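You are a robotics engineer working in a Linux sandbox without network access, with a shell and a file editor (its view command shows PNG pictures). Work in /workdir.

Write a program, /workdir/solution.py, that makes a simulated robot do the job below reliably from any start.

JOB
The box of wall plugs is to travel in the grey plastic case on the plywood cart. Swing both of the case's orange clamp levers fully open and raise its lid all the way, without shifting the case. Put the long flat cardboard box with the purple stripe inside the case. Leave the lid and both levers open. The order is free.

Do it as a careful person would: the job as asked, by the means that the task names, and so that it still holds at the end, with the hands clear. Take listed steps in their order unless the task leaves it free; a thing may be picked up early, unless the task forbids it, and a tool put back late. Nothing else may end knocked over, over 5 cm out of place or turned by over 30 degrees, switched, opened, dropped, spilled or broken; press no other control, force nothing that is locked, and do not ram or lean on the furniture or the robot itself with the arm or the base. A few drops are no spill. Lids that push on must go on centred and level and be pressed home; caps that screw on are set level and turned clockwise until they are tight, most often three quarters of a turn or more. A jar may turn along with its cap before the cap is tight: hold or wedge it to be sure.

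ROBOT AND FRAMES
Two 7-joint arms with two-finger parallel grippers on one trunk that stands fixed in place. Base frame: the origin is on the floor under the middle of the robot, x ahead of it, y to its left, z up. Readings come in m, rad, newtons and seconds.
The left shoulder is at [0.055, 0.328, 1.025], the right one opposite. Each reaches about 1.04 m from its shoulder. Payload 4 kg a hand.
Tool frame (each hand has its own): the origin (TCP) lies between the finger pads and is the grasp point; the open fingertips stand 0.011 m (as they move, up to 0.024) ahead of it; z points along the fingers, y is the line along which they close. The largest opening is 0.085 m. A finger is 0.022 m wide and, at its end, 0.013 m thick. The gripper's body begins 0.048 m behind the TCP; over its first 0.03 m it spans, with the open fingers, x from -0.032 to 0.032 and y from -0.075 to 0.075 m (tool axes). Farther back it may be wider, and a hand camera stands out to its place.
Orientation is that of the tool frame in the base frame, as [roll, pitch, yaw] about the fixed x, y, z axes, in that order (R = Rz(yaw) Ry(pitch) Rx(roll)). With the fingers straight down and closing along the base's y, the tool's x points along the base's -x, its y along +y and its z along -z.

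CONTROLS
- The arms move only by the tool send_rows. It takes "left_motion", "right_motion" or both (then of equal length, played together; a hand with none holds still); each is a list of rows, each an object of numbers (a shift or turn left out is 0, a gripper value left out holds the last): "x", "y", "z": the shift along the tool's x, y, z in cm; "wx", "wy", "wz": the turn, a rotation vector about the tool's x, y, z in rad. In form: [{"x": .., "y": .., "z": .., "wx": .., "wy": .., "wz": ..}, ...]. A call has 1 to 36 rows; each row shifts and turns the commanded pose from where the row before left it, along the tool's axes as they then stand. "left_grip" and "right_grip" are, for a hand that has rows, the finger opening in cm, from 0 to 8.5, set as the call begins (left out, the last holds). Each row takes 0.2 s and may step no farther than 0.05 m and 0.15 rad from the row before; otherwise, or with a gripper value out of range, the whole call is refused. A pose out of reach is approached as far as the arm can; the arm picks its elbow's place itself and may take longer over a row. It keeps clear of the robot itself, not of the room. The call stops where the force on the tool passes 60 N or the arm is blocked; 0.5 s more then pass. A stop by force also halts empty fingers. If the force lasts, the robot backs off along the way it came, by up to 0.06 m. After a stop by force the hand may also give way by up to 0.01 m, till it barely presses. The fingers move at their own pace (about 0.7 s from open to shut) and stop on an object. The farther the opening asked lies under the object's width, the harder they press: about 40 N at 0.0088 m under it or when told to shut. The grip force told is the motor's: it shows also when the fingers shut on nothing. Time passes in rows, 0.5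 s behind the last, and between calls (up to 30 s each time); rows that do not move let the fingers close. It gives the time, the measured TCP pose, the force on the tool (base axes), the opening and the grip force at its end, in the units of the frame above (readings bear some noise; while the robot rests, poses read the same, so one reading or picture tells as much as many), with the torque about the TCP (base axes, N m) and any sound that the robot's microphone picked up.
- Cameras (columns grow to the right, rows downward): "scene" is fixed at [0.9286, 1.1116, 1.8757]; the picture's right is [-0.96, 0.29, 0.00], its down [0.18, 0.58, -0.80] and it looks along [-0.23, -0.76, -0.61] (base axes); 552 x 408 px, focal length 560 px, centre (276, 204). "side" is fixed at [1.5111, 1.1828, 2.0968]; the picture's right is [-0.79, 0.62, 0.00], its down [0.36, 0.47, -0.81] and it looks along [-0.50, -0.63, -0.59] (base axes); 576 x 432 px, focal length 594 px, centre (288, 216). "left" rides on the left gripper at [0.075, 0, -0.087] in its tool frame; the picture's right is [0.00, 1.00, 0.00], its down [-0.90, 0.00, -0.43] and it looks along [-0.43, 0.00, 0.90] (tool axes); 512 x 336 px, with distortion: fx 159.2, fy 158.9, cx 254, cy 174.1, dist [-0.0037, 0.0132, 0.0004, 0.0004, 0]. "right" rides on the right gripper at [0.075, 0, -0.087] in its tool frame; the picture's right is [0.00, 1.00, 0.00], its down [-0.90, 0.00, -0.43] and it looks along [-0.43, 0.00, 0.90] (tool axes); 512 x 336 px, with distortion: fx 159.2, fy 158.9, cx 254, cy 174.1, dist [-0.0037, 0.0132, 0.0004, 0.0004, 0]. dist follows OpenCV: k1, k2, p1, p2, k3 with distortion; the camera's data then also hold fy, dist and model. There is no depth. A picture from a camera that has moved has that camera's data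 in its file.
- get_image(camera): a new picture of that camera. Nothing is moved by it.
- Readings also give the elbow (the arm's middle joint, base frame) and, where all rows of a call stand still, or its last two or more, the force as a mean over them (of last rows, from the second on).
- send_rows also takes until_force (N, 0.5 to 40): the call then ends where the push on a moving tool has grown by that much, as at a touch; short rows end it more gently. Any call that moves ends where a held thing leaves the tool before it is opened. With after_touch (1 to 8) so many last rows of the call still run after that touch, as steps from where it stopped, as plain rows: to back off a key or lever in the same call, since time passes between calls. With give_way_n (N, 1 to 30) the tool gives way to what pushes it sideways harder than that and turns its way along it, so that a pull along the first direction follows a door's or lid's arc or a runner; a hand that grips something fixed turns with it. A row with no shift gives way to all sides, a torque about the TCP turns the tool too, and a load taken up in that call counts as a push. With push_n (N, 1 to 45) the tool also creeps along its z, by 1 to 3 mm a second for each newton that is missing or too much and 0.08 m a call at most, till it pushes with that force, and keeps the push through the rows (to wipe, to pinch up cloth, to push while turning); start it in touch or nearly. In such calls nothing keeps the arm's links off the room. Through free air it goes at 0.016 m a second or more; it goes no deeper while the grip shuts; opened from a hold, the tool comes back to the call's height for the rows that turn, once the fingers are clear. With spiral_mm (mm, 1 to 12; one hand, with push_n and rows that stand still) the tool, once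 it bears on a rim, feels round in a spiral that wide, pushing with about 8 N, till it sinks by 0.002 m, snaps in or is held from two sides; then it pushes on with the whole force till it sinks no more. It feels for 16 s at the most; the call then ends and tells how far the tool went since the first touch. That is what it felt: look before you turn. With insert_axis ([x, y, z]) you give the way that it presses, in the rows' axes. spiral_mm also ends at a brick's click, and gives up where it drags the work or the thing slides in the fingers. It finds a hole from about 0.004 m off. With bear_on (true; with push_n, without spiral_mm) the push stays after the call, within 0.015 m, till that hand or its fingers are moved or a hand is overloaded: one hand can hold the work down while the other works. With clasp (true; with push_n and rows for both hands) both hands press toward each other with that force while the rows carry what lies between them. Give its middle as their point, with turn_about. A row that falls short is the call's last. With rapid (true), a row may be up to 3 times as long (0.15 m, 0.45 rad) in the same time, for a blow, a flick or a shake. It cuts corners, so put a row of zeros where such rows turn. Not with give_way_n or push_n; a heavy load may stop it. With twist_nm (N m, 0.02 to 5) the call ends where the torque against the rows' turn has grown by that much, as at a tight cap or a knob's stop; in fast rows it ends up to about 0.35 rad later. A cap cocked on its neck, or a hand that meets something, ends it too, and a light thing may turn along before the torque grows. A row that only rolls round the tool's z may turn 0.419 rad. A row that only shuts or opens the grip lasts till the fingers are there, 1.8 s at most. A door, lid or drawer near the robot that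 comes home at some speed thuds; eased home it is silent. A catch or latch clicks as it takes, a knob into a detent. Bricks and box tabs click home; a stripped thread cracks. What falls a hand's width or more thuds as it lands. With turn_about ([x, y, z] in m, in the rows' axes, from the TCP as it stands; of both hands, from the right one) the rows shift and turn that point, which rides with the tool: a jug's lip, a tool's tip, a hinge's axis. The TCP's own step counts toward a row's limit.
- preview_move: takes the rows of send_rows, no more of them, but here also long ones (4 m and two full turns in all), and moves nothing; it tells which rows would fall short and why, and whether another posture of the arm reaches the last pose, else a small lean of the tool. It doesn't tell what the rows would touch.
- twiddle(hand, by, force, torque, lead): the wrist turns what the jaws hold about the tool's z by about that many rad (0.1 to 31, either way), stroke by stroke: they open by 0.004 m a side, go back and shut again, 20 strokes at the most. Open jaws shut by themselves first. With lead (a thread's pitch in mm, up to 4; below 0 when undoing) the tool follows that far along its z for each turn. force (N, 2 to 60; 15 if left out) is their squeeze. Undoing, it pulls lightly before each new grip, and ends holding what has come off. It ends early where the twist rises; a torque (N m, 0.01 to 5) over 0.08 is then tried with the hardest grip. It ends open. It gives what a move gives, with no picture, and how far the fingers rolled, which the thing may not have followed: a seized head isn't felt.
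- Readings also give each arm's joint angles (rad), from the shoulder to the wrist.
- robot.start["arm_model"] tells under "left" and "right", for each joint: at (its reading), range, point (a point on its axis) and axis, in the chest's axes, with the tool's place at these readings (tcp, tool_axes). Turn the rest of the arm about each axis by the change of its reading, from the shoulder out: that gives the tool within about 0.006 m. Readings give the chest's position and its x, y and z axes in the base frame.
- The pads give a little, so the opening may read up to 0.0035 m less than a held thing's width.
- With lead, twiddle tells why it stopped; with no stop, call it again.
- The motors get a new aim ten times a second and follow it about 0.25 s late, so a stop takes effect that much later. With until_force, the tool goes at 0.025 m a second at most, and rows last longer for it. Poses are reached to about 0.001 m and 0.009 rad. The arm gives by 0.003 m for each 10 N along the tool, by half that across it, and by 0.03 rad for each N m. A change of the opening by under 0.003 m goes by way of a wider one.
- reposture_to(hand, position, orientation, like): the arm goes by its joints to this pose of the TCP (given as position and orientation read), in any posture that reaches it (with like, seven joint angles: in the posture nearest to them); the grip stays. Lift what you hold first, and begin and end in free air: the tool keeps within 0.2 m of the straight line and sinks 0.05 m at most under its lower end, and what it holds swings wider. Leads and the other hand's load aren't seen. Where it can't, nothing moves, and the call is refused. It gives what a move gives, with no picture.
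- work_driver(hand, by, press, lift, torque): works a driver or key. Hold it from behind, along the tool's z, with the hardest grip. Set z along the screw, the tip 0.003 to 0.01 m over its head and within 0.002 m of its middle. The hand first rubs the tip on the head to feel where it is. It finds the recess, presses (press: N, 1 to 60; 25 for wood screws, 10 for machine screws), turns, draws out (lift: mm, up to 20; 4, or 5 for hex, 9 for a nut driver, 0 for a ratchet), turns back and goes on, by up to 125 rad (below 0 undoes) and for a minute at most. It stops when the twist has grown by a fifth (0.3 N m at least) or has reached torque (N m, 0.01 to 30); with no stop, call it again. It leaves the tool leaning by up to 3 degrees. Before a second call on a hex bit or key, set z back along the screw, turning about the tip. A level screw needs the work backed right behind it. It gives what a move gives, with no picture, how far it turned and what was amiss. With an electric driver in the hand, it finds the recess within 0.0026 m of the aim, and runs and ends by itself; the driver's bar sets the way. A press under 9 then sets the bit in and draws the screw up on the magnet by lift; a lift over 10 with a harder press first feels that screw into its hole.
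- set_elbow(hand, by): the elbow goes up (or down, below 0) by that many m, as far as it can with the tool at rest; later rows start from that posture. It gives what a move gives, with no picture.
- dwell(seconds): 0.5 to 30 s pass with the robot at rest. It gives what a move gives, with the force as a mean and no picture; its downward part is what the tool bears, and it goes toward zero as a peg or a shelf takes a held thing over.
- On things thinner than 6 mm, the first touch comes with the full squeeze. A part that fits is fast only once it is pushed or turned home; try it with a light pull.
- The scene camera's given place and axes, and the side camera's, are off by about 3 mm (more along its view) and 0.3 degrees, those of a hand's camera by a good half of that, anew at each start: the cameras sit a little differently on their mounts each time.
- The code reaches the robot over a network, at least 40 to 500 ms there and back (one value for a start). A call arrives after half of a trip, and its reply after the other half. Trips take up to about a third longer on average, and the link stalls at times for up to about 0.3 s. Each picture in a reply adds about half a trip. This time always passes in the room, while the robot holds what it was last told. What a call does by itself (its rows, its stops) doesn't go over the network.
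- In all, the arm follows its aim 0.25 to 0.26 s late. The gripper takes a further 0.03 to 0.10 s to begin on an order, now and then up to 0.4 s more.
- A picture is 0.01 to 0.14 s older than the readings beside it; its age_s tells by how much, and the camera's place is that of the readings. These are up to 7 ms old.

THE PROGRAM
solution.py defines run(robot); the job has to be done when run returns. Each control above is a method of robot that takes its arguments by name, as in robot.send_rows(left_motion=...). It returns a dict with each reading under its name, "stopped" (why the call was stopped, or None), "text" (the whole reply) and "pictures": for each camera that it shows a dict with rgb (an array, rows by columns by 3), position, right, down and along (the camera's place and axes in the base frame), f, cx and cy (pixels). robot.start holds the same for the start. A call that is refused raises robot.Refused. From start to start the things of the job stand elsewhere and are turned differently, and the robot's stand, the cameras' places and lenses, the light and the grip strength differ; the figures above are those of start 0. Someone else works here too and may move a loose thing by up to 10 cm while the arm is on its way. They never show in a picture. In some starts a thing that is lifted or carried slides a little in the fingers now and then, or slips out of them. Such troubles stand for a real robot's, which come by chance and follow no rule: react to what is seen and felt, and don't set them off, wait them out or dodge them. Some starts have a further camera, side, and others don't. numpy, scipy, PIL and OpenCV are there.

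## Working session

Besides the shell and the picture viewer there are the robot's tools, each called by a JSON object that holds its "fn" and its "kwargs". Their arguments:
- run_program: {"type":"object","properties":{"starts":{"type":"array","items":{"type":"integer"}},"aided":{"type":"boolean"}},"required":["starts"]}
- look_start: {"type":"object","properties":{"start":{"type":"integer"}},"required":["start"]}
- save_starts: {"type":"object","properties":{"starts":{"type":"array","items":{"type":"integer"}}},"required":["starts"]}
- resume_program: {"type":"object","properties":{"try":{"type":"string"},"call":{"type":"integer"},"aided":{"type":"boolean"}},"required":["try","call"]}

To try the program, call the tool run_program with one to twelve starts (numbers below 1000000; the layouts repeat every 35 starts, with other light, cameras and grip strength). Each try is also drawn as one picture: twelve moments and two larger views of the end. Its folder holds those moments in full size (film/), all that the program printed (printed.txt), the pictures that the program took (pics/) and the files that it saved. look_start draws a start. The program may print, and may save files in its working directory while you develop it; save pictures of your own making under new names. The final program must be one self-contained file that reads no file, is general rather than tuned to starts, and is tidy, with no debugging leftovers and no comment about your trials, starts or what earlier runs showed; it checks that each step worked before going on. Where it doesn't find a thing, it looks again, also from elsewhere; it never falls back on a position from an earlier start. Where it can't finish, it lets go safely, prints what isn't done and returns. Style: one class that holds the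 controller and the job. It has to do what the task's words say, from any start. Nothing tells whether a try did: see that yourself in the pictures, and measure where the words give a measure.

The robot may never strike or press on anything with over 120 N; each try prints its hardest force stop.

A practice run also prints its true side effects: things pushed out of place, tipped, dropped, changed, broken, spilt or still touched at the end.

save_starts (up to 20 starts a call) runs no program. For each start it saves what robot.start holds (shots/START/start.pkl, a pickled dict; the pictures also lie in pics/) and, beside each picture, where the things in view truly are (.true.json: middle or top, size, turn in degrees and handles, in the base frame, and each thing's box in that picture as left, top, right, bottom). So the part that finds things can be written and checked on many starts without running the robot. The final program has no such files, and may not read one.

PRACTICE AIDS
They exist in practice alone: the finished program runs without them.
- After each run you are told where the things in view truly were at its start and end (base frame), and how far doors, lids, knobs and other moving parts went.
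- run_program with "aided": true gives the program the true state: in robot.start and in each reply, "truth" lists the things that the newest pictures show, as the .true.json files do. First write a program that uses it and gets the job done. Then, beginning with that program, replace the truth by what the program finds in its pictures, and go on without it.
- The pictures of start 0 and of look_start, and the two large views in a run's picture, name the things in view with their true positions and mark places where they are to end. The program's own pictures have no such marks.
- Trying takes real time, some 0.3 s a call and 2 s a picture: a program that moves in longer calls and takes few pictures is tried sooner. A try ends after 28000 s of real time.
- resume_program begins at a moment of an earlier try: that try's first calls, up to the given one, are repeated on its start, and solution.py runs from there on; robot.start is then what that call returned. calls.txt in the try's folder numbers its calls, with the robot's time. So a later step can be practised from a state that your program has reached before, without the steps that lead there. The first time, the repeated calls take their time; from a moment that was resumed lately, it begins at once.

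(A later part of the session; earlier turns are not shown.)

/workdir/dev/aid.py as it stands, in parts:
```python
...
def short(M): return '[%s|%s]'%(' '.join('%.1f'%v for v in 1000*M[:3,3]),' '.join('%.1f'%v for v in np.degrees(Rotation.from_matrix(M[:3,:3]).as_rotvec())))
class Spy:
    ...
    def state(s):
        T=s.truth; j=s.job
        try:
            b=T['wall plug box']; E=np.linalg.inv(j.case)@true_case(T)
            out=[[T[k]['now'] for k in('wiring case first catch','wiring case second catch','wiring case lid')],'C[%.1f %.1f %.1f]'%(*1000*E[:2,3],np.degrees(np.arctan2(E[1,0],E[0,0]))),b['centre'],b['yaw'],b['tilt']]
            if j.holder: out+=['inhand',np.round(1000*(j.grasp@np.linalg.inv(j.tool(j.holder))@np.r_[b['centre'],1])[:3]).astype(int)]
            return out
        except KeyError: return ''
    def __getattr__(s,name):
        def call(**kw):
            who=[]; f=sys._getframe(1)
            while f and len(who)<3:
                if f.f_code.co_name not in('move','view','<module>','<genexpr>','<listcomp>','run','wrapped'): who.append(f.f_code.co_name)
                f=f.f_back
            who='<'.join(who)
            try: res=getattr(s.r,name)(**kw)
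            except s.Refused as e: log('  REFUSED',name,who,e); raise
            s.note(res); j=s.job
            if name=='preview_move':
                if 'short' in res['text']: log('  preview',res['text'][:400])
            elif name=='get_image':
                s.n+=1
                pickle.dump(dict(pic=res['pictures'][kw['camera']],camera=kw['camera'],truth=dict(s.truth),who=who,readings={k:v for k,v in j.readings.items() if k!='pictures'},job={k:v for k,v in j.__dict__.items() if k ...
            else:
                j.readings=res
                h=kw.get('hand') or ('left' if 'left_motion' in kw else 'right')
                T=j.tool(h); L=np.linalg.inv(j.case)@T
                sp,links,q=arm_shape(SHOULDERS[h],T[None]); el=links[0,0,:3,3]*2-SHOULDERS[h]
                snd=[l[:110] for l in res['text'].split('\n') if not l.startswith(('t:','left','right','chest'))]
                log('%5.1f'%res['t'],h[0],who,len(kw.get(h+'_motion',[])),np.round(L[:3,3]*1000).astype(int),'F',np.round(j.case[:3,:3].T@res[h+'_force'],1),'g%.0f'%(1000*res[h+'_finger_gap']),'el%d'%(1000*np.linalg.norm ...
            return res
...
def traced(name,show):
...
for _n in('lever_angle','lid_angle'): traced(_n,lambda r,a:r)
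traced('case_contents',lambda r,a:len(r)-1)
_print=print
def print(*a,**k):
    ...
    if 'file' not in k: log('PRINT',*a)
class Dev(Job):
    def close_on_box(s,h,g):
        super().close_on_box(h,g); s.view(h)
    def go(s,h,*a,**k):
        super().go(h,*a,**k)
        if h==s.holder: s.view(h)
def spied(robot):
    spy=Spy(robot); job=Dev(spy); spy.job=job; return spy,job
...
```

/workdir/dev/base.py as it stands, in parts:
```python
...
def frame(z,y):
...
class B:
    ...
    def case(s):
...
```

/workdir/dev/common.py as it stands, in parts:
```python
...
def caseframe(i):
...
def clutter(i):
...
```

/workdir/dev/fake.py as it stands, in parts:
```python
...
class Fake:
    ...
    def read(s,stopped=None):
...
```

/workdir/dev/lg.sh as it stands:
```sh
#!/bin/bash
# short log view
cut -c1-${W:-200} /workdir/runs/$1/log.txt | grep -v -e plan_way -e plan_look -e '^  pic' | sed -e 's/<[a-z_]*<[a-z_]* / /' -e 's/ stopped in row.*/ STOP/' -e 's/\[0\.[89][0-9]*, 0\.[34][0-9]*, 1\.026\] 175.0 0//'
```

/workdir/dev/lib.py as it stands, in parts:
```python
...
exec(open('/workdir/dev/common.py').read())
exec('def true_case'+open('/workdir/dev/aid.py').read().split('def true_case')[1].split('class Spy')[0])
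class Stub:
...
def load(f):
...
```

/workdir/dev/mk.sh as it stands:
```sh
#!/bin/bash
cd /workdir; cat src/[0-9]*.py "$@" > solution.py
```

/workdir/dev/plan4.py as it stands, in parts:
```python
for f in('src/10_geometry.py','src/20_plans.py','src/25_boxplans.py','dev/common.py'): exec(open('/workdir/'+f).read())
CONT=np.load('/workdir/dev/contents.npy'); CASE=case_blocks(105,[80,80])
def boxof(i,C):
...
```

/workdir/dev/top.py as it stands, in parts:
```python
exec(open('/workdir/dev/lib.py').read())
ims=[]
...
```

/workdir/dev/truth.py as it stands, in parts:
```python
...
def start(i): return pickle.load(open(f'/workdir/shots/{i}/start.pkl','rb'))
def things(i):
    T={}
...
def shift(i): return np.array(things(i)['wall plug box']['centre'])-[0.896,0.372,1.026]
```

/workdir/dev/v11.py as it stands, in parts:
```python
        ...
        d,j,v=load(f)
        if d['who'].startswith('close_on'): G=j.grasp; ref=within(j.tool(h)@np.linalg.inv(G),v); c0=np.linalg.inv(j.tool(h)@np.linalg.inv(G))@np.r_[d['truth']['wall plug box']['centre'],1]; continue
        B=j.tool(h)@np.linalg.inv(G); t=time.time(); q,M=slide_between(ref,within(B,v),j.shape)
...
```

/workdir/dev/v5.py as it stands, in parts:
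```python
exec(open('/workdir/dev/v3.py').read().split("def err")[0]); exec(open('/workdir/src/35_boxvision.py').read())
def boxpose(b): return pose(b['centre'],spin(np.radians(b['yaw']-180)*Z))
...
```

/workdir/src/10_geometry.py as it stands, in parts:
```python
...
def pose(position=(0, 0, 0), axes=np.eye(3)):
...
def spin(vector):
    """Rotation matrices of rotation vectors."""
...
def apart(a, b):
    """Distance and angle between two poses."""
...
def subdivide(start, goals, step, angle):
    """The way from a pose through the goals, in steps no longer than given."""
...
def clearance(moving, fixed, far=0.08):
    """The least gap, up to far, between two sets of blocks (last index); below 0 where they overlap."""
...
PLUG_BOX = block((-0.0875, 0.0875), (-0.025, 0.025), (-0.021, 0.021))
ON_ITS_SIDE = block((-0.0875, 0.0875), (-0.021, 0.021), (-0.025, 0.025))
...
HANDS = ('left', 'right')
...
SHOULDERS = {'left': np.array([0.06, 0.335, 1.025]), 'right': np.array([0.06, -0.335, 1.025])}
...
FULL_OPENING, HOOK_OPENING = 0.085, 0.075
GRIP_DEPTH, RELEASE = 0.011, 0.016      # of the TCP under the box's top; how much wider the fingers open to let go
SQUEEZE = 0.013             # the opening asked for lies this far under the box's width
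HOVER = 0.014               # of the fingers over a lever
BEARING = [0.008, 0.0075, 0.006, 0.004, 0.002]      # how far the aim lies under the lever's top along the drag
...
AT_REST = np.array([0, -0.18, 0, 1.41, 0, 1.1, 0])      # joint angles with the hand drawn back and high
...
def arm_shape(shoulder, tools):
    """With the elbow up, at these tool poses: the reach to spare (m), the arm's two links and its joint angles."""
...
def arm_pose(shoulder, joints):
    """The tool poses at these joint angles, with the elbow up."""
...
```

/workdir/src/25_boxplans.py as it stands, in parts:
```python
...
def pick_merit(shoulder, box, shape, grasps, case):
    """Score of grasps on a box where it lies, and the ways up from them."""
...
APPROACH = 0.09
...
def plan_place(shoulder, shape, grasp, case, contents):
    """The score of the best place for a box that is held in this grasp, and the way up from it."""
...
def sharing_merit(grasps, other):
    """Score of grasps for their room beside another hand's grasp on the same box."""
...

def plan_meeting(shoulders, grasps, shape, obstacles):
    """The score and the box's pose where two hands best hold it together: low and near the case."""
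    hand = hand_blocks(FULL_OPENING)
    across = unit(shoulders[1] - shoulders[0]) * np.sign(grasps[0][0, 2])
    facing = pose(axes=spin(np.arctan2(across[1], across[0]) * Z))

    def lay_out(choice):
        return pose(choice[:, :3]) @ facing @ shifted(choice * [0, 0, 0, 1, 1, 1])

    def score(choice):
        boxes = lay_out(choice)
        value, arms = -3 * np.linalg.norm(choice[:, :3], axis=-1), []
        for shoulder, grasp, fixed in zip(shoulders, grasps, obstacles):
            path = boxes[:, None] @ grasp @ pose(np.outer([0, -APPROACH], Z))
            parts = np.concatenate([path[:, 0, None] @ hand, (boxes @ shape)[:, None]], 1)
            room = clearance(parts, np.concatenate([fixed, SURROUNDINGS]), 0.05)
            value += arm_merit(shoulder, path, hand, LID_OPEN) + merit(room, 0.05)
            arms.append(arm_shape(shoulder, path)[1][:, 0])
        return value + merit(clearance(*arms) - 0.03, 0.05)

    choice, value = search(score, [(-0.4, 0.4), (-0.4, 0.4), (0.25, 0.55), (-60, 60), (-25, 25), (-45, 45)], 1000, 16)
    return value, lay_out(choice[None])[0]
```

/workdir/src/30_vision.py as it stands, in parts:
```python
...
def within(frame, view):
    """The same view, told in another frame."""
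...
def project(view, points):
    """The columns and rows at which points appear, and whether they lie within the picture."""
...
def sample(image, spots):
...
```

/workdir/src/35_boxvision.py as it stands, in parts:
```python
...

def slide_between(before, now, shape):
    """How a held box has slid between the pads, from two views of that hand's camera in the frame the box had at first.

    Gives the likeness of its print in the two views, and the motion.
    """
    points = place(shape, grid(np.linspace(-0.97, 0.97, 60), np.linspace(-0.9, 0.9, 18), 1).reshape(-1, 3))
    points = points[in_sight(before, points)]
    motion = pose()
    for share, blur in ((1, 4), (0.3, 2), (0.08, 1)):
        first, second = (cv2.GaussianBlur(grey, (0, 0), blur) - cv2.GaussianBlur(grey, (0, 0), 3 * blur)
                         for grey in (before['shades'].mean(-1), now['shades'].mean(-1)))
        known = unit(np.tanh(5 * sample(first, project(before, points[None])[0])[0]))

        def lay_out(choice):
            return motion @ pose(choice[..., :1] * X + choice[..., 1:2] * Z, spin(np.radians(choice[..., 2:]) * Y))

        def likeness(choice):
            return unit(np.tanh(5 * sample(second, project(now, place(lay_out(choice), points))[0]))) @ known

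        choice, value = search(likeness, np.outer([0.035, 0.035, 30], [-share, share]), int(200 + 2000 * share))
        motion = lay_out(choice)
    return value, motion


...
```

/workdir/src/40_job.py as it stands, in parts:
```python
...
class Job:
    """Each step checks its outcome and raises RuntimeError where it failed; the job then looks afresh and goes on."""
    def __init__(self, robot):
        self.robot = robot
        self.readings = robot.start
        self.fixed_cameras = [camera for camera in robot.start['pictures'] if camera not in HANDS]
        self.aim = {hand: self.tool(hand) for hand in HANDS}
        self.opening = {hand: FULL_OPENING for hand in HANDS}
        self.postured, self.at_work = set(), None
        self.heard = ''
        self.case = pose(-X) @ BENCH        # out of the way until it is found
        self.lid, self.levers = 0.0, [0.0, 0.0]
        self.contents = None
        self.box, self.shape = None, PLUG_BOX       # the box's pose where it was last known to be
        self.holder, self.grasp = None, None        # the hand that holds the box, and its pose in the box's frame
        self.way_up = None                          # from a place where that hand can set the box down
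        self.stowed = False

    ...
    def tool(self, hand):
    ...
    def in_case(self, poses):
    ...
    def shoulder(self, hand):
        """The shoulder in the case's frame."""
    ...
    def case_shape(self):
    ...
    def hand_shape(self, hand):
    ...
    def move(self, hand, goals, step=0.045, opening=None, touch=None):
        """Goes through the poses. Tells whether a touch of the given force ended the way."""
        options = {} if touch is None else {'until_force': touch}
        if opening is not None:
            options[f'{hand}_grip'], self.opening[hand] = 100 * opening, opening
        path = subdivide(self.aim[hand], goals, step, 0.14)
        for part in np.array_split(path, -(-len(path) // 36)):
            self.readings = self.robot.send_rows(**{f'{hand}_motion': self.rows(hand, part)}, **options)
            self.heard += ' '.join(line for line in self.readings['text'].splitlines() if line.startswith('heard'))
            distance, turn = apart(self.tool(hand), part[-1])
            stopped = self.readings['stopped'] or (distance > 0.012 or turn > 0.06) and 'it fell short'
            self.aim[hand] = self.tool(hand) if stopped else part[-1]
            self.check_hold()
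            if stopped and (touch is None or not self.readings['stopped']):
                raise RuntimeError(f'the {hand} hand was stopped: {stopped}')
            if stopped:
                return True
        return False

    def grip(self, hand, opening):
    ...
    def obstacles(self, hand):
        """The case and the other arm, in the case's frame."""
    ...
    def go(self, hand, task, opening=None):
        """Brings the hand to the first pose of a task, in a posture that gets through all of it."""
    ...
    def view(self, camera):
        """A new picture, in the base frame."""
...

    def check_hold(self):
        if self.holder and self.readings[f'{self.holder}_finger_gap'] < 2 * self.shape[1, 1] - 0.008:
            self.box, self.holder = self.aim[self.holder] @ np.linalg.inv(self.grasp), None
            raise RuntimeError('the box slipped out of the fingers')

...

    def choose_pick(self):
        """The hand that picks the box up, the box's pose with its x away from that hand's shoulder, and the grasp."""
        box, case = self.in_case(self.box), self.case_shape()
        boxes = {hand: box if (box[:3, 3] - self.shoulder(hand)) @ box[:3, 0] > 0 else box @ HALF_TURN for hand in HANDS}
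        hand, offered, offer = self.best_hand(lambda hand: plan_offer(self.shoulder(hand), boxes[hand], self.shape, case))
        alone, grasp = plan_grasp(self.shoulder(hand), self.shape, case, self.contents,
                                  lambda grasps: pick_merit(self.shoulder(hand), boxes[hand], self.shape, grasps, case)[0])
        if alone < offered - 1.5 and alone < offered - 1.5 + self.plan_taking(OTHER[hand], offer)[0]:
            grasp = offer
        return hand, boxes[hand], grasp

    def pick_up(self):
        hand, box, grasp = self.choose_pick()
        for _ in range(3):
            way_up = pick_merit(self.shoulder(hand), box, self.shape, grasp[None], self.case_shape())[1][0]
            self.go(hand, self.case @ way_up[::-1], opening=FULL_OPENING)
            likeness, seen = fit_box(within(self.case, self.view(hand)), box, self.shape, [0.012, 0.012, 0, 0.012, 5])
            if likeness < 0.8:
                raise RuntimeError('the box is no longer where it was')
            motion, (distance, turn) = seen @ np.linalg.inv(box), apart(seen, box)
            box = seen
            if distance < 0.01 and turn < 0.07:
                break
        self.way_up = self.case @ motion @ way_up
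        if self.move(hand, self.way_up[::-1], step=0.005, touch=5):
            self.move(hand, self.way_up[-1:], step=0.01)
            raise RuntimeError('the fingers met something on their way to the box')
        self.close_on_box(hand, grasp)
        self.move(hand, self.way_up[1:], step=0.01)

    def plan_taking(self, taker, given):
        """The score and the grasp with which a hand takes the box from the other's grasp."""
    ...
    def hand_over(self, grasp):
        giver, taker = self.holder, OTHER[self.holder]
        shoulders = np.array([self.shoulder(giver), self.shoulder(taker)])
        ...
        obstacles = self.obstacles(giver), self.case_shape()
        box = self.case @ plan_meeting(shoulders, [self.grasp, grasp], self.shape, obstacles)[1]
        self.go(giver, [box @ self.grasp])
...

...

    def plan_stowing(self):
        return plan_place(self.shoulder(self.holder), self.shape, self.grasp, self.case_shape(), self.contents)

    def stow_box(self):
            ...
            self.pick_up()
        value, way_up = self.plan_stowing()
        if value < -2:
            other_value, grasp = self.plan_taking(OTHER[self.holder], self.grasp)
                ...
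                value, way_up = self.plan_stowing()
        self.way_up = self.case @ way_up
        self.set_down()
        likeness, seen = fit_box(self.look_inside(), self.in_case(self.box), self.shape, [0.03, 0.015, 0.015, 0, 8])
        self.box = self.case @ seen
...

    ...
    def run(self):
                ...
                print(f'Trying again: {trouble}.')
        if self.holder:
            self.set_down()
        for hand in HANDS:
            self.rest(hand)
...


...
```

View /tmp/top.png

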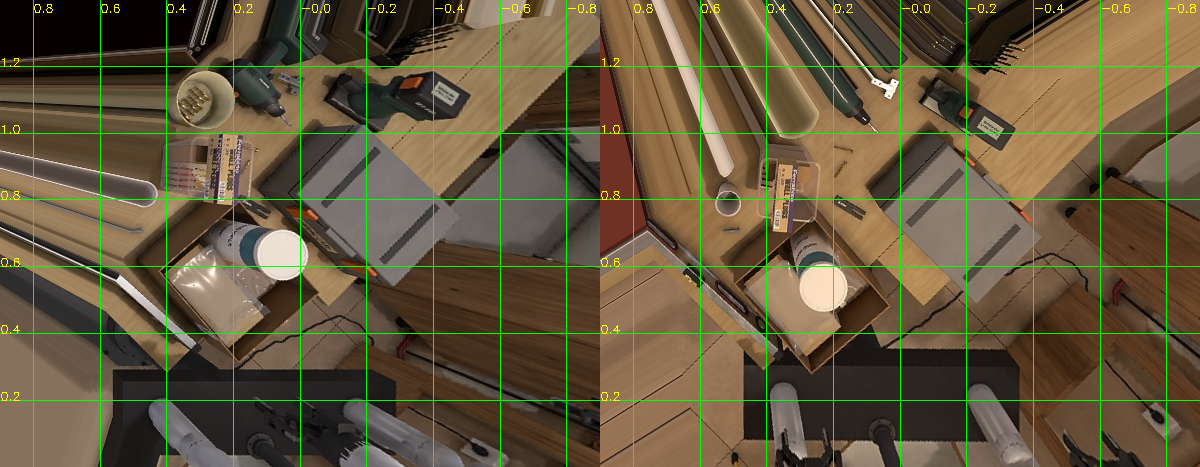

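```bash
cd /workdir; cp -r src src_old2; python3 - <<'E'
import re
def sub(f,a,b,n=1):
    s=open(f).read(); assert s.count(a)>=1,(f,a); open(f,'w').write(s.replace(a,b) if n==0 else s.replace(a,b,n))
sub('src/10_geometry.py',"SQUEEZE = 0.013             # the opening asked for lies this far under the box's width\n",
"SQUEEZE = 0.0055            # the opening asked for lies this far under the box's width: card bears no full grip\nHOLDING = 4.0               # the least grip force of a hold\n")
f='src/35_boxvision.py'
sub(f,'''def slide_between(before, now, shape):
    """How a held box has slid between the pads, from two views of that hand's camera in the frame the box had at first.

    Gives the likeness of its print in the two views, and the motion.
    """''','''def slide_between(before, now, shape):
    """How a held box has slid between the pads, from two views of that hand's camera, the first in the box's frame.

    Gives the likeness of its print in the two views, and the motion.
    """''')
sub(f,"sample(second, project(now, place","sample(second, project(before, place")
f='src/40_job.py'
s=open(f).read()
a=s.index("    def check_hold(self):"); b=s.index("    def choose_pick(self):")
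s=s[:a]+'''    def holds(self, hand):
        return self.readings[f'{hand}_grasp_force'] > HOLDING

    def let_go(self):
        self.box, self.holder = self.aim[self.holder] @ np.linalg.inv(self.grasp), None

    def close_on_box(self, hand, grasp):
        """Grips gently: as for the box's wider side first, and only then as for its narrower one."""
        for shape in (PLUG_BOX, ON_ITS_SIDE):
            self.grip(hand, 2 * shape[1, 1] - SQUEEZE)
            if self.holds(hand):
                self.holder, self.grasp, self.shape = hand, pose((shape - self.shape)[2, 2] * Z) @ grasp, shape
                self.first_hold = self.grasp, within(self.tool(hand) @ np.linalg.inv(self.grasp), self.view(hand))
                return True
        self.grip(hand, FULL_OPENING)
        return False

    def box_has_slid(self):
        """Notes how the box sits in the fingers now, and tells whether that has changed by much."""
        grasp, before = self.first_hold
        likeness, motion = slide_between(before, self.view(self.holder), self.shape)
        if likeness < 0.35:
            return False
        last, self.grasp = self.grasp, np.linalg.inv(motion) @ grasp
        distance, turn = apart(last, self.grasp)
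        return distance > 0.006 or turn > 0.15

'''+s[b:]
s=s.replace('''            self.check_hold()
''','''            if self.holder and not self.holds(self.holder):
                self.let_go()
                raise RuntimeError('the box slipped out of the fingers')
''')
s=s.replace('''        if self.move(hand, self.way_up[::-1], step=0.005, touch=5):
            self.move(hand, self.way_up[-1:], step=0.01)
            raise RuntimeError('the fingers met something on their way to the box')
        self.close_on_box(hand, grasp)
        self.move(hand, self.way_up[1:], step=0.01)
''','''        self.take(hand, self.way_up[::-1], grasp)
        self.move(hand, self.way_up[1:], step=0.01)
''')
s=s.replace('''    def choose_pick(self):''','''    def take(self, hand, approach, grasp):
        if self.move(hand, approach, step=0.005, touch=4) or not self.close_on_box(hand, grasp):
            self.move(hand, approach[:1], step=0.01)
            raise RuntimeError('the fingers did not get round the box')

    def choose_pick(self):''')
a=s.index("        box = self.case @ plan_meeting("); b=s.index("    def plan_stowing(self):")
s=s[:a]+'''        source = self.in_case(self.box)[:3, 3]
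        box = self.case @ plan_meeting(shoulders, [self.grasp, grasp], self.shape, obstacles, source)[1]
        self.go(giver, [box @ self.grasp])
        backs = pose(np.outer([-APPROACH, 0], Z))
        self.go(taker, box @ grasp @ backs, opening=FULL_OPENING)
        if self.box_has_slid() and (sharing_merit(grasp[None], self.grasp)[0] < -0.9):
            raise RuntimeError('the box has slid in the fingers')
        self.take(taker, self.aim[giver] @ np.linalg.inv(self.grasp) @ grasp @ backs, grasp)
        self.grip(giver, FULL_OPENING)
        self.move(giver, self.aim[giver] @ backs[:1], step=0.015)

    def set_down(self):
        """Lowers the box till it rests, lets go and rises again."""
        hand, way_up = self.holder, self.way_up
        self.move(hand, [way_up[1], pose(-0.015 * Z) @ way_up[0]], step=0.004, touch=5)
        self.let_go()
        self.grip(hand, 2 * self.shape[1, 1] + RELEASE)
        self.move(hand, way_up[1:], step=0.015)

'''+s[b:]
s=s.replace('''        return plan_place(self.shoulder(self.holder), self.shape, self.grasp, self.case_shape(), self.contents)
''','''        """A box that hangs askew between the pads turns level again as it meets the floor."""
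        grasp = pose(self.grasp[:3, 3], self.first_hold[0][:3, :3])
        return plan_place(self.shoulder(self.holder), self.shape, grasp, self.case_shape(), self.contents)
''')
s=s.replace('''        value, way_up = self.plan_stowing()
        if value < -2:''','''        self.box_has_slid()
        value, way_up = self.plan_stowing()
        if value < -2:''')
s=s.replace('''        self.way_up = self.case @ way_up
        self.set_down()
        likeness''','''        for _ in range(3):
            self.way_up = self.case @ way_up
            self.go(self.holder, self.way_up[::-1])
            if not self.box_has_slid():
                break
            way_up = self.plan_stowing()[1]
        self.set_down()
        likeness''')
s=s.replace('''        if self.holder:
            self.set_down()''','''        if self.holder:
            self.go(self.holder, self.way_up[::-1])
            self.set_down()''')
s=s.replace('''        self.way_up = None                          #''','''        self.first_hold = None                      # that grasp as the fingers closed, and their camera's view then
        self.way_up = None                          #''')
open(f,'w').write(s)
f='src/25_boxplans.py'
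sub(f,'''def plan_meeting(shoulders, grasps, shape, obstacles):
    """The score and the box's pose where two hands best hold it together: low and near the case."""''','''def astray(points, start, end):
    """How far points lie to the side of the stretch between two places, as seen from above."""
    offsets, way = (points - start)[..., :2], (end - start)[:2]
    return np.linalg.norm(offsets - np.clip(offsets @ way / (way @ way + 1e-9), 0, 1)[..., None] * way, axis=-1)


def plan_meeting(shoulders, grasps, shape, obstacles, source):
    """The score and the box's pose where two hands best hold it together: low, over its way from source to case."""''')
sub(f,"value, arms = -3 * np.linalg.norm(choice[:, :3], axis=-1), []","value, arms = -3 * choice[:, 2] - 60 * astray(choice[:, :3], source, 0 * source) ** 2, []")
sub(f,"(-25, 25), (-45, 45)], 1000, 16)","(-25, 25), (-90, 90)], 1000, 16)")
E
cat > dev/plan6.py <<'E'
exec(open('/workdir/dev/lib.py').read())
CONT=np.load('/workdir/dev/contents.npy')
class R:
    def __init__(s,i): s.start=start(i)
_pw=plan_way
def plan_way(*a):
    global G
    t=time.time(); r=_pw(*a); G=r[0],time.time()-t; return r
def way(j,i,h,goal):
    try: p=j.way(h,goal)
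    except RuntimeError: return 'FAIL %d'%(1000*G[0])
    d=subdivide(j.aim[h],p,0.045,0.14); sp,l,_=arm_shape(SHOULDERS[h],d); B=np.concatenate([d[:,None]@j.hand_shape(h),l],1); j.aim[h]=goal
    o='lack %2d real %2d sp %2d n%d'%(1000*G[0],1000*clearance(B[:,:,None,None],clutter(i)[:,None]).min(),1000*sp.min(),len(d))
    if h==j.holder:
        c=B[:,0,:3,3]-shift(i); o+=' edge %d top %d'%(1000*((c[:,0]+c[:,1]).min()-0.42)/1.414,1000*(c[:,2].max()-0.88))
    return o
for i in map(int,sys.argv[1:]):
    j=Job(R(i)); j.case=caseframe(i); j.lid=105; j.levers=[80,80]; j.contents=CONT; b=things(i)['wall plug box']; j.box=pose(b['centre'],spin(np.radians(b['yaw'])*Z))
    for h in HANDS: j.aim[h]=arm_pose(SHOULDERS[h],AT_REST)
    h,box,g=j.choose_pick(); up=j.case@pick_merit(j.shoulder(h),box,j.shape,g[None],j.case_shape())[1][0]
    out='%2d %4d '%(i,np.degrees(np.arctan2(j.case[1,0],j.case[0,0])))+way(j,i,h,up[-1]); j.holder,j.grasp=h,g; j.first_hold=g,None; j.opening[h]=0.05
    v,w=j.plan_stowing(); out+=' | %.1f '%v
    if v<-2:
        v2,g2=j.plan_taking('right',g)
        if v2>v+1:
            m,B=plan_meeting(np.array([j.shoulder(h) for h in HANDS]),[g,g2],j.shape,(j.obstacles('left'),j.case_shape()),j.in_case(j.box)[:3,3]); B=j.case@B
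            out+='HAND %.1f %s\n      '%(m,short(B))+way(j,i,'left',B@g)+' / '+way(j,i,'right',B@g2@pose(-APPROACH*Z)); j.aim['right']=B@g2; j.aim['left']=B@g@pose(-APPROACH*Z); j.holder,j.grasp='right',g2; j.first_hold=g2,None; j.opening['right']=0.05; j.opening['left']=0.085
            out+=' / '+way(j,i,'left',arm_pose(SHOULDERS['left'],AT_REST)); v,w=j.plan_stowing(); out+=' | %.1f '%v
    print(out+way(j,i,j.holder,j.case@w[-1]),flush=True)
E
(python3 dev/plan6.py 2 8 12 13 17 0 5 > /tmp/a.txt &  python3 dev/plan6.py 22 25 26 28 23 31 27 3 > /tmp/b.txt; wait); cat /tmp/a.txt /tmp/b.txt
```

```text
 2  -41 lack -15 real 57 sp 46 n22 | -30.0 HAND -1.4 [759.3 -50.4 1240.1|51.2 -15.8 -68.8]
      lack -12 real 44 sp 25 n23 edge 154 top 420 / lack -15 real 80 sp 20 n30 / lack -15 real 80 sp 41 n20 | -0.2 lack -2 real 80 sp 29 n20 edge 93 top 378
 8  -41 lack -15 real 57 sp 77 n21 | -34.6 HAND -1.5 [763.4 -139.4 1260.6|39.8 -30.3 -75.6]
      lack -14 real 46 sp 28 n22 edge 142 top 444 / lack -15 real 80 sp 37 n30 / lack -15 real 80 sp 54 n20 | -0.2 lack -2 real 80 sp 36 n18 edge 109 top 396
12  -44 lack -15 real 57 sp 60 n20 | -13.2 HAND -1.3 [744.9 -88.9 1196.1|28.1 -20.1 -84.7]
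      lack -14 real 52 sp 18 n21 edge 167 top 449 / lack -15 real 80 sp 20 n23 / lack -11 real 79 sp 20 n20 | -0.2 lack -2 real 80 sp 36 n20 edge 103 top 348
13  -51 lack -15 real 57 sp 73 n22 | -6.5 HAND -1.2 [739.0 -113.7 1130.8|42.1 -4.3 -71.4]
      lack -5 real 39 sp 12 n28 edge 123 top 474 / lack -15 real 80 sp 18 n30 / lack -2 real 79 sp  8 n23 | -0.2 lack -2 real 80 sp 40 n20 edge 135 top 292
17  -46 lack -15 real 57 sp 103 n21 | -29.0 HAND -1.4 [759.0 -112.9 1210.9|50.0 -14.9 -70.1]
      lack -14 real 39 sp 19 n25 edge 147 top 467 / lack -15 real 80 sp 41 n30 / lack -14 real 80 sp 35 n22 | -0.2 lack -2 real 80 sp 36 n20 edge 58 top 377
 0  135 lack -15 real 75 sp 20 n20 | -0.4 lack -5 real 36 sp 22 n22 edge 268 top 366
 5   42 lack -15 real 72 sp 25 n22 | -1.2 lack -2 real 36 sp 30 n27 edge 50 top 357
22  -42 lack -15 real 57 sp 68 n22 | -18.3 HAND -1.9 [776.6 111.6 1348.8|54.7 -36.0 -80.4]
      lack -15 real 36 sp 25 n35 edge 331 top 493 / lack -15 real 80 sp 57 n32 / lack -15 real 79 sp 34 n30 | -0.3 lack -2 real 80 sp 14 n20 edge 196 top 509
25  -44 lack -15 real 57 sp 77 n21 | -32.8 HAND -1.5 [791.8 -132.6 1237.3|48.5 -25.4 -71.5]
      lack -14 real 39 sp 28 n24 edge 156 top 449 / lack -15 real 80 sp 32 n30 / lack -15 real 80 sp 39 n21 | -0.2 lack -3 real 80 sp 33 n19 edge 109 top 388
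26  -49 lack -15 real 57 sp 79 n23 | -28.5 HAND -1.5 [771.2 -107.2 1234.7|39.0 -26.1 -79.1]
      lack -14 real 51 sp 19 n22 edge 172 top 450 / lack -15 real 80 sp 23 n30 / lack -14 real 79 sp 42 n23 | -0.2 lack -2 real 80 sp 22 n20 edge 109 top 395
28  -48 lack -15 real 57 sp 45 n22 | -32.4 HAND -1.5 [782.2 -123.4 1269.9|42.1 -32.6 -74.2]
      lack -12 real 37 sp 47 n26 edge 167 top 446 / lack -15 real 80 sp 22 n31 / lack -15 real 80 sp 56 n22 | -0.2 lack -2 real 80 sp 38 n19 edge 111 top 393
23 -133 lack -15 real 57 sp 69 n21 | -9.6 HAND -1.5 [815.6 -113.7 1176.9|49.6 -23.6 -70.1]
      lack -4 real 41 sp 32 n24 edge 137 top 424 / lack -15 real 80 sp 40 n32 / lack -15 real 80 sp 59 n22 | -0.1 lack -5 real 80 sp 25 n29 edge 72 top 375
31 -136 lack -15 real 57 sp 69 n21 | -4.0 HAND -1.7 [827.2 -120.8 1238.7|31.5 -46.8 -81.7]
      lack -14 real 40 sp 32 n26 edge 152 top 413 / lack -15 real 80 sp 46 n30 / lack -15 real 79 sp 64 n26 | -0.1 lack -5 real 80 sp 45 n19 edge 67 top 431
27   41 lack -15 real 57 sp 15 n21 | -2.4 lack -2 real 41 sp 14 n24 edge 41 top 317
 3 -134 lack -15 real 75 sp 14 n21 | -0.2 lack -2 real 36 sp 13 n29 edge 87 top 443
```

```bash
cd /workdir; python3 - <<'E'
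s=open('dev/aid.py').read()
s=s.replace("'g%.0f'%(1000*res[h+'_finger_gap'])","'g%.0f/%.0fN'%(1000*res[h+'_finger_gap'],res[h+'_grasp_force'])")
s=s.replace("traced('case_contents'","traced('slide_between',lambda r,a:'%.2f %s'%(r[0],short(r[1])))\ntraced('case_contents'")
a=s.index("class Dev(Job)"); b=s.index("def spied")
s=s[:a]+"Dev=Job\n"+s[b:]
s=s.replace("if j.holder: out+=","if j.holder and j.grasp is not None: out+=")
open('dev/aid.py','w').write(s)
E
dev/mk.sh dev/aid.py; python3 -c "import ast;ast.parse(open('solution.py').read())"
```

```text
(no output)
```

{"fn": "run_program", "kwargs": {"starts": [25,23,28,5], "aided": true}}

```text
start 25: the program ran to its end; ended at 671 s after 242 calls; force stops 0; side effects: plug box broken; plug box is still touched; picture: runs/020_start25/film.png
truly, at the start (base frame, m): wiring case first catch middle [0.817, -0.297, 0.959], turned to 0.0 degrees (shut 0.0, open 80.0); wiring case second catch middle [0.968, -0.142, 0.959], turned to 0.0 degrees (shut 0.0, open 80.0); wiring case lid middle [0.794, -0.124, 0.978], turned to -0.0 degrees (shut 0.0, open 105.0); wall plug box middle [0.896, 0.372, 1.026], turned 175.0 degrees; cover cap bag middle [0.559, 0.345, 0.974]; hinge pack middle [0.546, 0.338, 0.921], turned -139.0 degrees; fittings carton middle [0.59, 0.286, 0.929], turned -139.0 degrees; lid middle [0.694, 0.281, 1.08], turned -135.0 degrees; shelf pin bag middle [0.578, 0.189, 0.901]; hand wipe tub middle [0.694, 0.281, 0.982], turned -135.0 degrees; spirit level middle [0.612, 0.619, 0.914], turned -132.0 degrees; wall plug middle [0.707, 0.509, 0.885], turned -85.0 degrees
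truly, at the end (base frame, m): wiring case first catch middle [0.834, -0.313, 0.939], turned to 80.0 degrees (shut 0.0, open 80.0); wiring case second catch middle [0.985, -0.158, 0.939], turned to 79.9 degrees (shut 0.0, open 80.0); wiring case lid middle [0.673, -0.006, 1.106], turned to 105.0 degrees (shut 0.0, open 105.0); wall plug box middle [0.556, 0.334, 1.312], turned -180.0 degrees; wiring case top [0.793, -0.123, 0.885], turned 46.0 degrees; lid middle [0.694, 0.281, 1.08], turned -135.0 degrees; cover cap bag middle [0.559, 0.345, 0.974]; hand wipe tub middle [0.694, 0.281, 0.982], turned -135.0 degrees; hinge pack middle [0.546, 0.338, 0.921], turned -139.0 degrees; fittings carton middle [0.59, 0.286, 0.929], turned -139.0 degrees
truly, parts that move: wiring case first catch turns from 0 (shut) to 80 (open) degrees: 0 at the start, 0 to 80 on the way, 80 at the end; wiring case second catch turns from 0 (shut) to 80 (open) degrees: 0 at the start, 0 to 79.9 on the way, 79.9 at the end; wiring case lid turns from 0 (shut) to 105 (open) degrees: -0 at the start, -0 to 105 on the way, 105 at the end; sander switch slides from 0 (shut) to 14 (open) mm: 0 at the start, 0 to 0 on the way, 0 at the end; sander battery release key turns from 0 (shut) to 12 (open) degrees: -0 at the start, -0 to -0 on the way, -0 at the end
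Trying again: the box slipped out of the fingers.
Trying again: the left hand was stopped: stopped in row 18 (left hand): the held thing left the tool; the commanded pose is now the measured one.
Trying again: the box is not to be seen.
Trying again: the box is not to be seen.
Trying again: the box is not to be seen.
Trying again: there is no clear way for the right hand.
Trying again: there is no clear way for the right hand.
Trying again: the box is not to be seen.
Trying again: the box is not to be seen.
Trying again: there is no clear way for the right hand.
done False 105.0 [80.0, 80.0]

start 23: the program ran to its end; ended at 262 s after 80 calls; force stops 0; side effects: none; picture: runs/020_start23/film.png
truly, at the start (base frame, m): wiring case first catch middle [0.687, -0.264, 0.959], turned to 0.0 degrees (shut 0.0, open 80.0); wiring case second catch middle [0.843, -0.414, 0.959], turned to 0.0 degrees (shut 0.0, open 80.0); wiring case lid middle [0.86, -0.24, 0.978], turned to -0.0 degrees (shut 0.0, open 105.0); wall plug box middle [0.931, 0.407, 1.026], turned 175.0 degrees; cover cap bag middle [0.595, 0.38, 0.974]; hinge pack middle [0.581, 0.373, 0.921], turned -139.0 degrees; fittings carton middle [0.626, 0.322, 0.929], turned -139.0 degrees; shelf pin bag middle [0.613, 0.224, 0.901]; lid middle [0.73, 0.317, 1.08], turned -135.0 degrees; hand wipe tub middle [0.73, 0.317, 0.982], turned -135.0 degrees; wiring case middle [0.861, -0.24, 0.922], turned -44.0 degrees
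truly, at the end (base frame, m): wiring case first catch middle [0.671, -0.281, 0.939], turned to 80.0 degrees (shut 0.0, open 80.0); wiring case second catch middle [0.826, -0.431, 0.939], turned to 79.9 degrees (shut 0.0, open 80.0); wiring case lid middle [0.977, -0.119, 1.106], turned to 105.0 degrees (shut 0.0, open 105.0); wall plug box middle [0.811, -0.156, 0.906], turned 45.0 degrees; wiring case top [0.861, -0.24, 0.885], turned -44.0 degrees; lid middle [0.73, 0.317, 1.08], turned -135.0 degrees; cover cap bag middle [0.595, 0.38, 0.974]; hinge pack middle [0.581, 0.373, 0.921], turned -139.0 degrees; hand wipe tub middle [0.73, 0.317, 0.982], turned -135.0 degrees; fittings carton middle [0.626, 0.322, 0.929], turned -139.0 degrees
truly, parts that move: wiring case first catch turns from 0 (shut) to 80 (open) degrees: 0 at the start, 0 to 80 on the way, 80 at the end; wiring case second catch turns from 0 (shut) to 80 (open) degrees: 0 at the start, 0 to 79.9 on the way, 79.9 at the end; wiring case lid turns from 0 (shut) to 105 (open) degrees: -0 at the start, -0 to 105 on the way, 105 at the end; sander switch slides from 0 (shut) to 14 (open) mm: 0 at the start, 0 to 0 on the way, 0 at the end; sander battery release key turns from 0 (shut) to 12 (open) degrees: -0 at the start, -0 to -0 on the way, -0 at the end; drill driver chuck turns from 0 (shut) to 360 (open) degrees: -0 at the start, -0 to -0 on the way, -0 at the end
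done True 105.0 [80.0, 80.0]

start 28: the program ran to its end; ended at 240 s after 81 calls; force stops 0; side effects: none; picture: runs/020_start28/film.png
truly, at the start (base frame, m): wiring case first catch middle [0.799, -0.302, 0.959], turned to 0.0 degrees (shut 0.0, open 80.0); wiring case second catch middle [0.961, -0.16, 0.959], turned to 0.0 degrees (shut 0.0, open 80.0); wiring case lid middle [0.79, -0.128, 0.978], turned to -0.0 degrees (shut 0.0, open 105.0); wall plug box middle [0.896, 0.372, 1.026], turned 175.0 degrees; cover cap bag middle [0.559, 0.345, 0.974]; hinge pack middle [0.546, 0.338, 0.921], turned -139.0 degrees; fittings carton middle [0.59, 0.286, 0.929], turned -139.0 degrees; lid middle [0.694, 0.281, 1.08], turned -135.0 degrees; shelf pin bag middle [0.578, 0.189, 0.901]; hand wipe tub middle [0.694, 0.281, 0.982], turned -135.0 degrees; spirit level middle [0.612, 0.619, 0.914], turned -132.0 degrees; wall plug middle [0.707, 0.509, 0.885], turned -85.0 degrees
truly, at the end (base frame, m): wiring case first catch middle [0.815, -0.32, 0.939], turned to 80.0 degrees (shut 0.0, open 80.0); wiring case second catch middle [0.977, -0.177, 0.939], turned to 79.9 degrees (shut 0.0, open 80.0); wiring case lid middle [0.678, -0.001, 1.106], turned to 105.0 degrees (shut 0.0, open 105.0); wall plug box middle [0.738, -0.09, 0.906], turned 59.0 degrees; wiring case top [0.789, -0.127, 0.885], turned 41.0 degrees; lid middle [0.694, 0.281, 1.08], turned -135.0 degrees; cover cap bag middle [0.559, 0.345, 0.974]; hand wipe tub middle [0.694, 0.281, 0.982], turned -135.0 degrees; hinge pack middle [0.546, 0.338, 0.921], turned -139.0 degrees; fittings carton middle [0.59, 0.286, 0.929], turned -139.0 degrees
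truly, parts that move: wiring case first catch turns from 0 (shut) to 80 (open) degrees: 0 at the start, 0 to 80 on the way, 80 at the end; wiring case second catch turns from 0 (shut) to 80 (open) degrees: 0 at the start, 0 to 79.9 on the way, 79.9 at the end; wiring case lid turns from 0 (shut) to 105 (open) degrees: -0 at the start, -0 to 105 on the way, 105 at the end; sander switch slides from 0 (shut) to 14 (open) mm: 0 at the start, 0 to 0 on the way, 0 at the end; sander battery release key turns from 0 (shut) to 12 (open) degrees: -0 at the start, -0 to -0 on the way, -0 at the end; drill driver chuck turns from 0 (shut) to 360 (open) degrees: -0 at the start, -0 to -0 on the way, -0 at the end
done True 105.0 [80.0, 80.0]

start 5: the program ran to its end; ended at 203 s after 68 calls; force stops 0; side effects: none; picture: runs/020_start5/film.png
truly, at the start (base frame, m): wiring case first catch middle [0.9, -0.149, 0.959], turned to 0.0 degrees (shut 0.0, open 80.0); wiring case second catch middle [0.754, 0.01, 0.959], turned to 0.0 degrees (shut 0.0, open 80.0); wiring case lid middle [0.726, -0.162, 0.978], turned to -0.0 degrees (shut 0.0, open 105.0); wall plug box middle [0.896, 0.372, 1.026], turned 175.0 degrees; cover cap bag middle [0.559, 0.345, 0.974]; hinge pack middle [0.546, 0.338, 0.921], turned -139.0 degrees; fittings carton middle [0.59, 0.286, 0.929], turned -139.0 degrees; lid middle [0.694, 0.281, 1.08], turned -135.0 degrees; shelf pin bag middle [0.578, 0.189, 0.901]; hand wipe tub middle [0.694, 0.281, 0.982], turned -135.0 degrees; spirit level middle [0.612, 0.619, 0.914], turned -132.0 degrees; wall plug middle [0.707, 0.509, 0.885], turned -85.0 degrees
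truly, at the end (base frame, m): wiring case first catch middle [0.917, -0.133, 0.939], turned to 80.0 degrees (shut 0.0, open 80.0); wiring case second catch middle [0.771, 0.026, 0.939], turned to 80.0 degrees (shut 0.0, open 80.0); wiring case lid middle [0.601, -0.276, 1.106], turned to 105.0 degrees (shut 0.0, open 105.0); wall plug box middle [0.727, -0.244, 0.906], turned 135.0 degrees; wiring case top [0.725, -0.163, 0.885], turned 133.0 degrees; lid middle [0.694, 0.281, 1.08], turned -135.0 degrees; cover cap bag middle [0.559, 0.345, 0.974]; hand wipe tub middle [0.694, 0.281, 0.982], turned -135.0 degrees; hinge pack middle [0.546, 0.338, 0.921], turned -139.0 degrees; fittings carton middle [0.59, 0.286, 0.929], turned -139.0 degrees
truly, parts that move: wiring case first catch turns from 0 (shut) to 80 (open) degrees: 0 at the start, 0 to 80 on the way, 80 at the end; wiring case second catch turns from 0 (shut) to 80 (open) degrees: 0 at the start, 0 to 80 on the way, 80 at the end; wiring case lid turns from 0 (shut) to 105 (open) degrees: -0 at the start, -0 to 105 on the way, 105 at the end; drill driver chuck turns from 0 (shut) to 360 (open) degrees: -0 at the start, -0 to -0 on the way, -0 at the end; sander switch slides from 0 (shut) to 14 (open) mm: 0 at the start, 0 to 0 on the way, 0 at the end; sander battery release key turns from 0 (shut) to 12 (open) degrees: -0 at the start, -0 to -0 on the way, -0 at the end
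done True 105.0 [80.0, 80.0]
```

```bash
cd /workdir; for r in 25 28; do echo == $r; W=230 dev/lg.sh 020_start$r | sed -n '/plan_offer/,$p' | head -42 | sed -e 's/\[80.0, [0-9.]*, 105.0\]//'; done
```

```text
== 25
    > plan_offer -1.4 (-47,45) 0.2s
    > plan_offer -132.2 (-52,34) 0.2s
    > plan_grasp -16.7 (27,41) 1.4s
    > plan_grasp -0.6 (-52,64) 1.3s
142.4 r rest 27 [ -59 -354  449] F [ 0.1  0.4 -0.1] g0/30N el34 sp170  C[0.7 -1.0 -0.0] 
143.7 l go 3 [-620   34  369] F [-0.3  0.7  0.4] g85/0N el159 sp-29  C[0.7 -1.0 -0.0] 
151.0 l reposture 0 [-488   84  457] F [-0.2  0.2 -0.2] g85/0N el1 sp167  C[0.7 -1.0 -0.0] 
156.7 l go 21 [-334  378  249] F [0.2 0.1 1.7] g85/0N el11 sp98  C[0.7 -1.0 -0.0] 
    > fit_box 0.96 [-4.4 -6.0 -3.3|0.0 0.0 -0.7] 0.6s
162.3 l take 22 [-309  394  153] F [-0.6 -0.1  0.1] g85/0N el4 sp113  C[0.7 -1.0 -0.0] 
164.4 l grip 1 [-309  394  155] F [ 0.4 -0.2  3.1] g48/5N el4 sp112  C[0.7 -1.0 -0.0] [0.897, 0.37, 1.026] 174.0 0 heard: crack
167.1 l pick_up 10 [-334  374  242] F [-0.3  1.  -1.6] g44/2N el8 sp103  C[0.7 -1.0 -0.0] [0.859, 0.375, 1.091] 175.0 13 inhand [ -5   0 -21]
PRINT Trying again: the box slipped out of the fingers.
172.8 l rest 22 [-527  127  451] F [-1.2  1.1 -0.6] g44/2N el3 sp165  C[0.7 -1.0 -0.0] [0.55, 0.336, 1.301] 180.0 11
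    > spot_case 0.37 2.7s
    > fit_edges 0.67 [-0.0 -5.8 -10.1|0.0 0.0 -0.3] 0.3s
    > lid_angle 105 0.3s
    > spot_box 0.80 [424.2 303.5 1160.8|-0.0 -0.0 -177.5] flat 2.9s
184.7 l go 18 [-659   24  364] F [ 0.4  0.3 -1.3] g44/3N el44 sp97  C[0.7 -1.0 -0.0] [0.367, 0.346, 1.199] 149.0 41
    > spot_box 0.73 [369.1 378.7 1033.8|0.0 0.0 138.2] flat 1.9s
    > spot_box 0.00 [0.0 0.0 880.0|0.0 0.0 0.0] flat 0.0s
192.9 l go 23 [-391  289  358] F [ 0.4  0.5 -0.8] g44/2N el14 sp39  C[0.7 -1.0 -0.0] [0.75, 0.36, 1.197] -172.0 28
    > spot_box 0.70 [765.3 332.0 1009.1|-0.0 -0.0 -168.9] flat 3.4s
201.7 l go 18 [-425  268  296] F [ 0.2 -0.1  0.3] g44/2N el7 sp42  C[0.7 -1.0 -0.0] [0.708, 0.352, 1.137] 153.0 17 STOP
PRINT Trying again: the left hand was stopped: STOP
206.5 l rest 18 [-525  127  451] F [-0.1 -0.2 -1. ] g44/3N el3 sp165  C[0.7 -1.0 -0.0] [0.555, 0.335, 1.314] 180.0 13
    > spot_case 0.37 2.0s
    > fit_edges 0.67 [-0.0 -5.7 -10.1|0.0 0.0 -0.3] 0.2s
    > lid_angle 105 0.2s
    > spot_box 0.00 [0.0 0.0 880.0|0.0 0.0 0.0] flat 0.0s
    > spot_box 0.80 [378.9 482.3 1192.3|-0.0 -0.0 -161.4] flat 2.9s
217.7 l go 21 [-681   79  390] F [ 0.1 -0.  -0.8] g44/2N el8 sp42  C[0.7 -1.0 -0.0] [0.371, 0.439, 1.229] -97.0 24
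    > spot_box 0.75 [405.0 387.7 1089.7|0.0 0.0 87.4] flat 2.5s
226.0 l go 21 [-397  292  289] F [-0.6 -0.2 -0.5] g44/2N el16 sp146  C[0.7 -1.0 -0.0] [0.761, 0.367, 1.148] 179.0 12
    > spot_box 0.89 [764.7 367.3 1131.5|-0.0 -0.0 -179.1] flat 2.4s
233.6 l go 18 [-387  240  340] F [ 0.2 -0.4 -0.8] g44/2N el7 sp40  C[0.7 -1.0 -0.0] [0.716, 0.336, 1.182] -137.0 26
    > spot_box 0.65 [727.8 256.2 1019.0|0.0 0.0 52.6] SIDE 3.5s
242.2 l rest 18 [-525  127  450] F [-0.2  0.5  0.2] g44/2N el10 sp166  C[0.7 -1.0 -0.0] [0.556, 0.334, 1.312] 180.0 13
247.9 r go 21 [-42 -73 152] F [ 0.4 -1.1  1. ] g0/30N el33 sp44  C[0.7 -1.0 -0.0] [0.556, 0.334, 1.312] 180.0 13
    > spot_box 0.00 [0.0 0.0 880.0|0.0 0.0 0.0] flat 0.0s
255.7 r go 29 [-329  115  282] F [-0.6 -1.   1.6] g0/30N el14 sp38  C[0.7 -1.0 -0.0] [0.556, 0.334, 1.312] 180.0 13
    > spot_box 0.00 [0.0 0.0 880.0|0.0 0.0 0.0] flat 0.0s
== 28
    > plan_offer -1.4 (-47,45) 0.3s
    > plan_offer -129.1 (-52,34) 0.4s
    > plan_grasp -14.1 (28,49) 1.8s
    > plan_grasp -0.7 (-52,65) 1.5s
149.7 r rest 27 [ -31 -349  450] F [ 0.3 -0.1 -0.3] g0/34N el3 sp167  C[0.1 0.5 -0.0] 
151.3 l go 3 [-622   -7  370] F [0.3 0.2 0.3] g85/0N el157 sp-29  C[0.1 0.5 -0.0] 
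158.7 l reposture 0 [-493   53  457] F [-0.5  1.  -0.1] g85/0N el5 sp168  C[0.1 0.5 -0.0] 
164.5 l go 21 [-360  352  247] F [ 0.6 -0.7  1.8] g85/0N el9 sp100  C[0.1 0.5 -0.0] 
    > fit_box 0.97 [-1.3 1.9 -3.6|0.0 0.0 -0.3] 0.6s
170.2 l take 21 [-339  377  151] F [-0.5  0.5 -0.5] g85/0N el6 sp112  C[0.1 0.5 -0.0] 
171.5 l grip 1 [-339  376  153] F [-0.3 -0.1  3.2] g52/18N el3 sp112  C[0.1 0.5 -0.0] 
174.4 l pick_up 10 [-363  354  241] F [-0.7  0.2 -1.1] g52/22N el8 sp102  C[0.1 0.5 -0.0] [0.865, 0.375, 1.114] 175.0 0 inhand [1 1 3]
    > slide_between 0.97 [0.1 0.0 -0.1|0.0 -0.1 0.0] 0.7s
    > plan_place -35.4 1.3s
    > plan_grasp -0.7 (-52,66) 2.3s
    > plan_meeting -1.6 0.8s
186.3 l go 25 [-44  12 408] F [-0.2  0.1 -1.2] g52/24N el34 sp41  C[0.1 0.5 -0.0] [0.78, -0.135, 1.286] 95.0 49 inhand [1 0 3]
193.9 r go 30 [  27 -111  467] F [-0.1  0.5  0.1] g85/0N el9 sp37  C[0.1 0.5 -0.0] [0.78, -0.135, 1.286] 95.0 49 inhand [1 0 3]
    > slide_between 0.96 [-0.0 0.0 -0.6|0.0 -0.8 0.0] 0.6s
199.3 r take 19 [ 35 -41 411] F [ 0.2 -0.1  0.5] g85/0N el8 sp36  C[0.1 0.5 -0.0] [0.78, -0.135, 1.286] 95.0 49 inhand [1 0 3]
201.1 r grip 1 [ 36 -41 412] F [-0.9 -0.4 -0.3] g48/12N el8 sp36  C[0.1 0.5 -0.0] [0.78, -0.135, 1.286] 95.0 49 inhand [1 0 3]
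202.6 l grip 1 [-44  13 408] F [-0.4 -0.5  0.9] g85/0N el34 sp41  C[0.1 0.5 -0.0] [0.78, -0.135, 1.286] 95.0 49 inhand [5 0 6]
204.5 l hand_over 6 [-126   12  447] F [0.2 0.8 0.2] g85/0N el36 sp74  C[0.1 0.5 -0.0] [0.78, -0.135, 1.286] 95.0 49 inhand [5 0 6]
    > plan_place -0.3 0.6s
210.9 l rest 23 [-535   94  451] F [-0.2 -0.1 -0.1] g85/0N el13 sp166  C[0.1 0.5 -0.0] [0.78, -0.135, 1.286] 95.0 49 inhand [5 0 6]
216.3 r go 19 [-40 -89 145] F [ 1.   0.6 -0.4] g48/14N el35 sp86  C[0.1 0.5 -0.0] [0.72, -0.116, 1.02] 59.0 1 inhand [4 0 5]
    > slide_between 0.96 [0.1 0.0 0.0|0.0 -0.0 0.0] 0.7s
224.8 r set_down 34 [-48 -58  30] F [-0.5  0.2  0.2] g48/13N el33 sp107  C[0.1 0.5 -0.0] [0.738, -0.09, 0.906] 59.0 0 inhand [5 0 6] STOP
225.9 r grip 1 [-48 -58  29] F [0.6 0.1 0.6] g66/0N el30 sp105  C[0.1 0.5 -0.0] [0.738, -0.09, 0.906] 59.0 0
228.3 r set_down 9 [-36 -89 148] F [ 0.2 -0.3 -0.4] g66/0N el28 sp83  C[0.1 0.5 -0.0] [0.738, -0.09, 0.906] 59.0 0
234.1 r go 19 [  11 -199  305] F [-0.6 -0.5  0.5] g66/0N el31 sp63  C[0.1 0.5 -0.0] [0.738, -0.09, 0.906] 59.0 0
    > fit_edges 0.61 [-2.5 4.4 -2.2|0.0 0.0 0.0] 0.2s
    > fit_box 0.96 [3.1 2.5 1.1|-0.0 -0.0 0.3] 0.4s
239.9 r rest 18 [ -33 -348  453] F [ 0.2 -0.5  0.3] g66/0N el33 sp165  C[0.1 0.5 -0.0] [0.738, -0.09, 0.906] 59.0 0
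PRINT done True 105.0 [80.0, 80.0]
```

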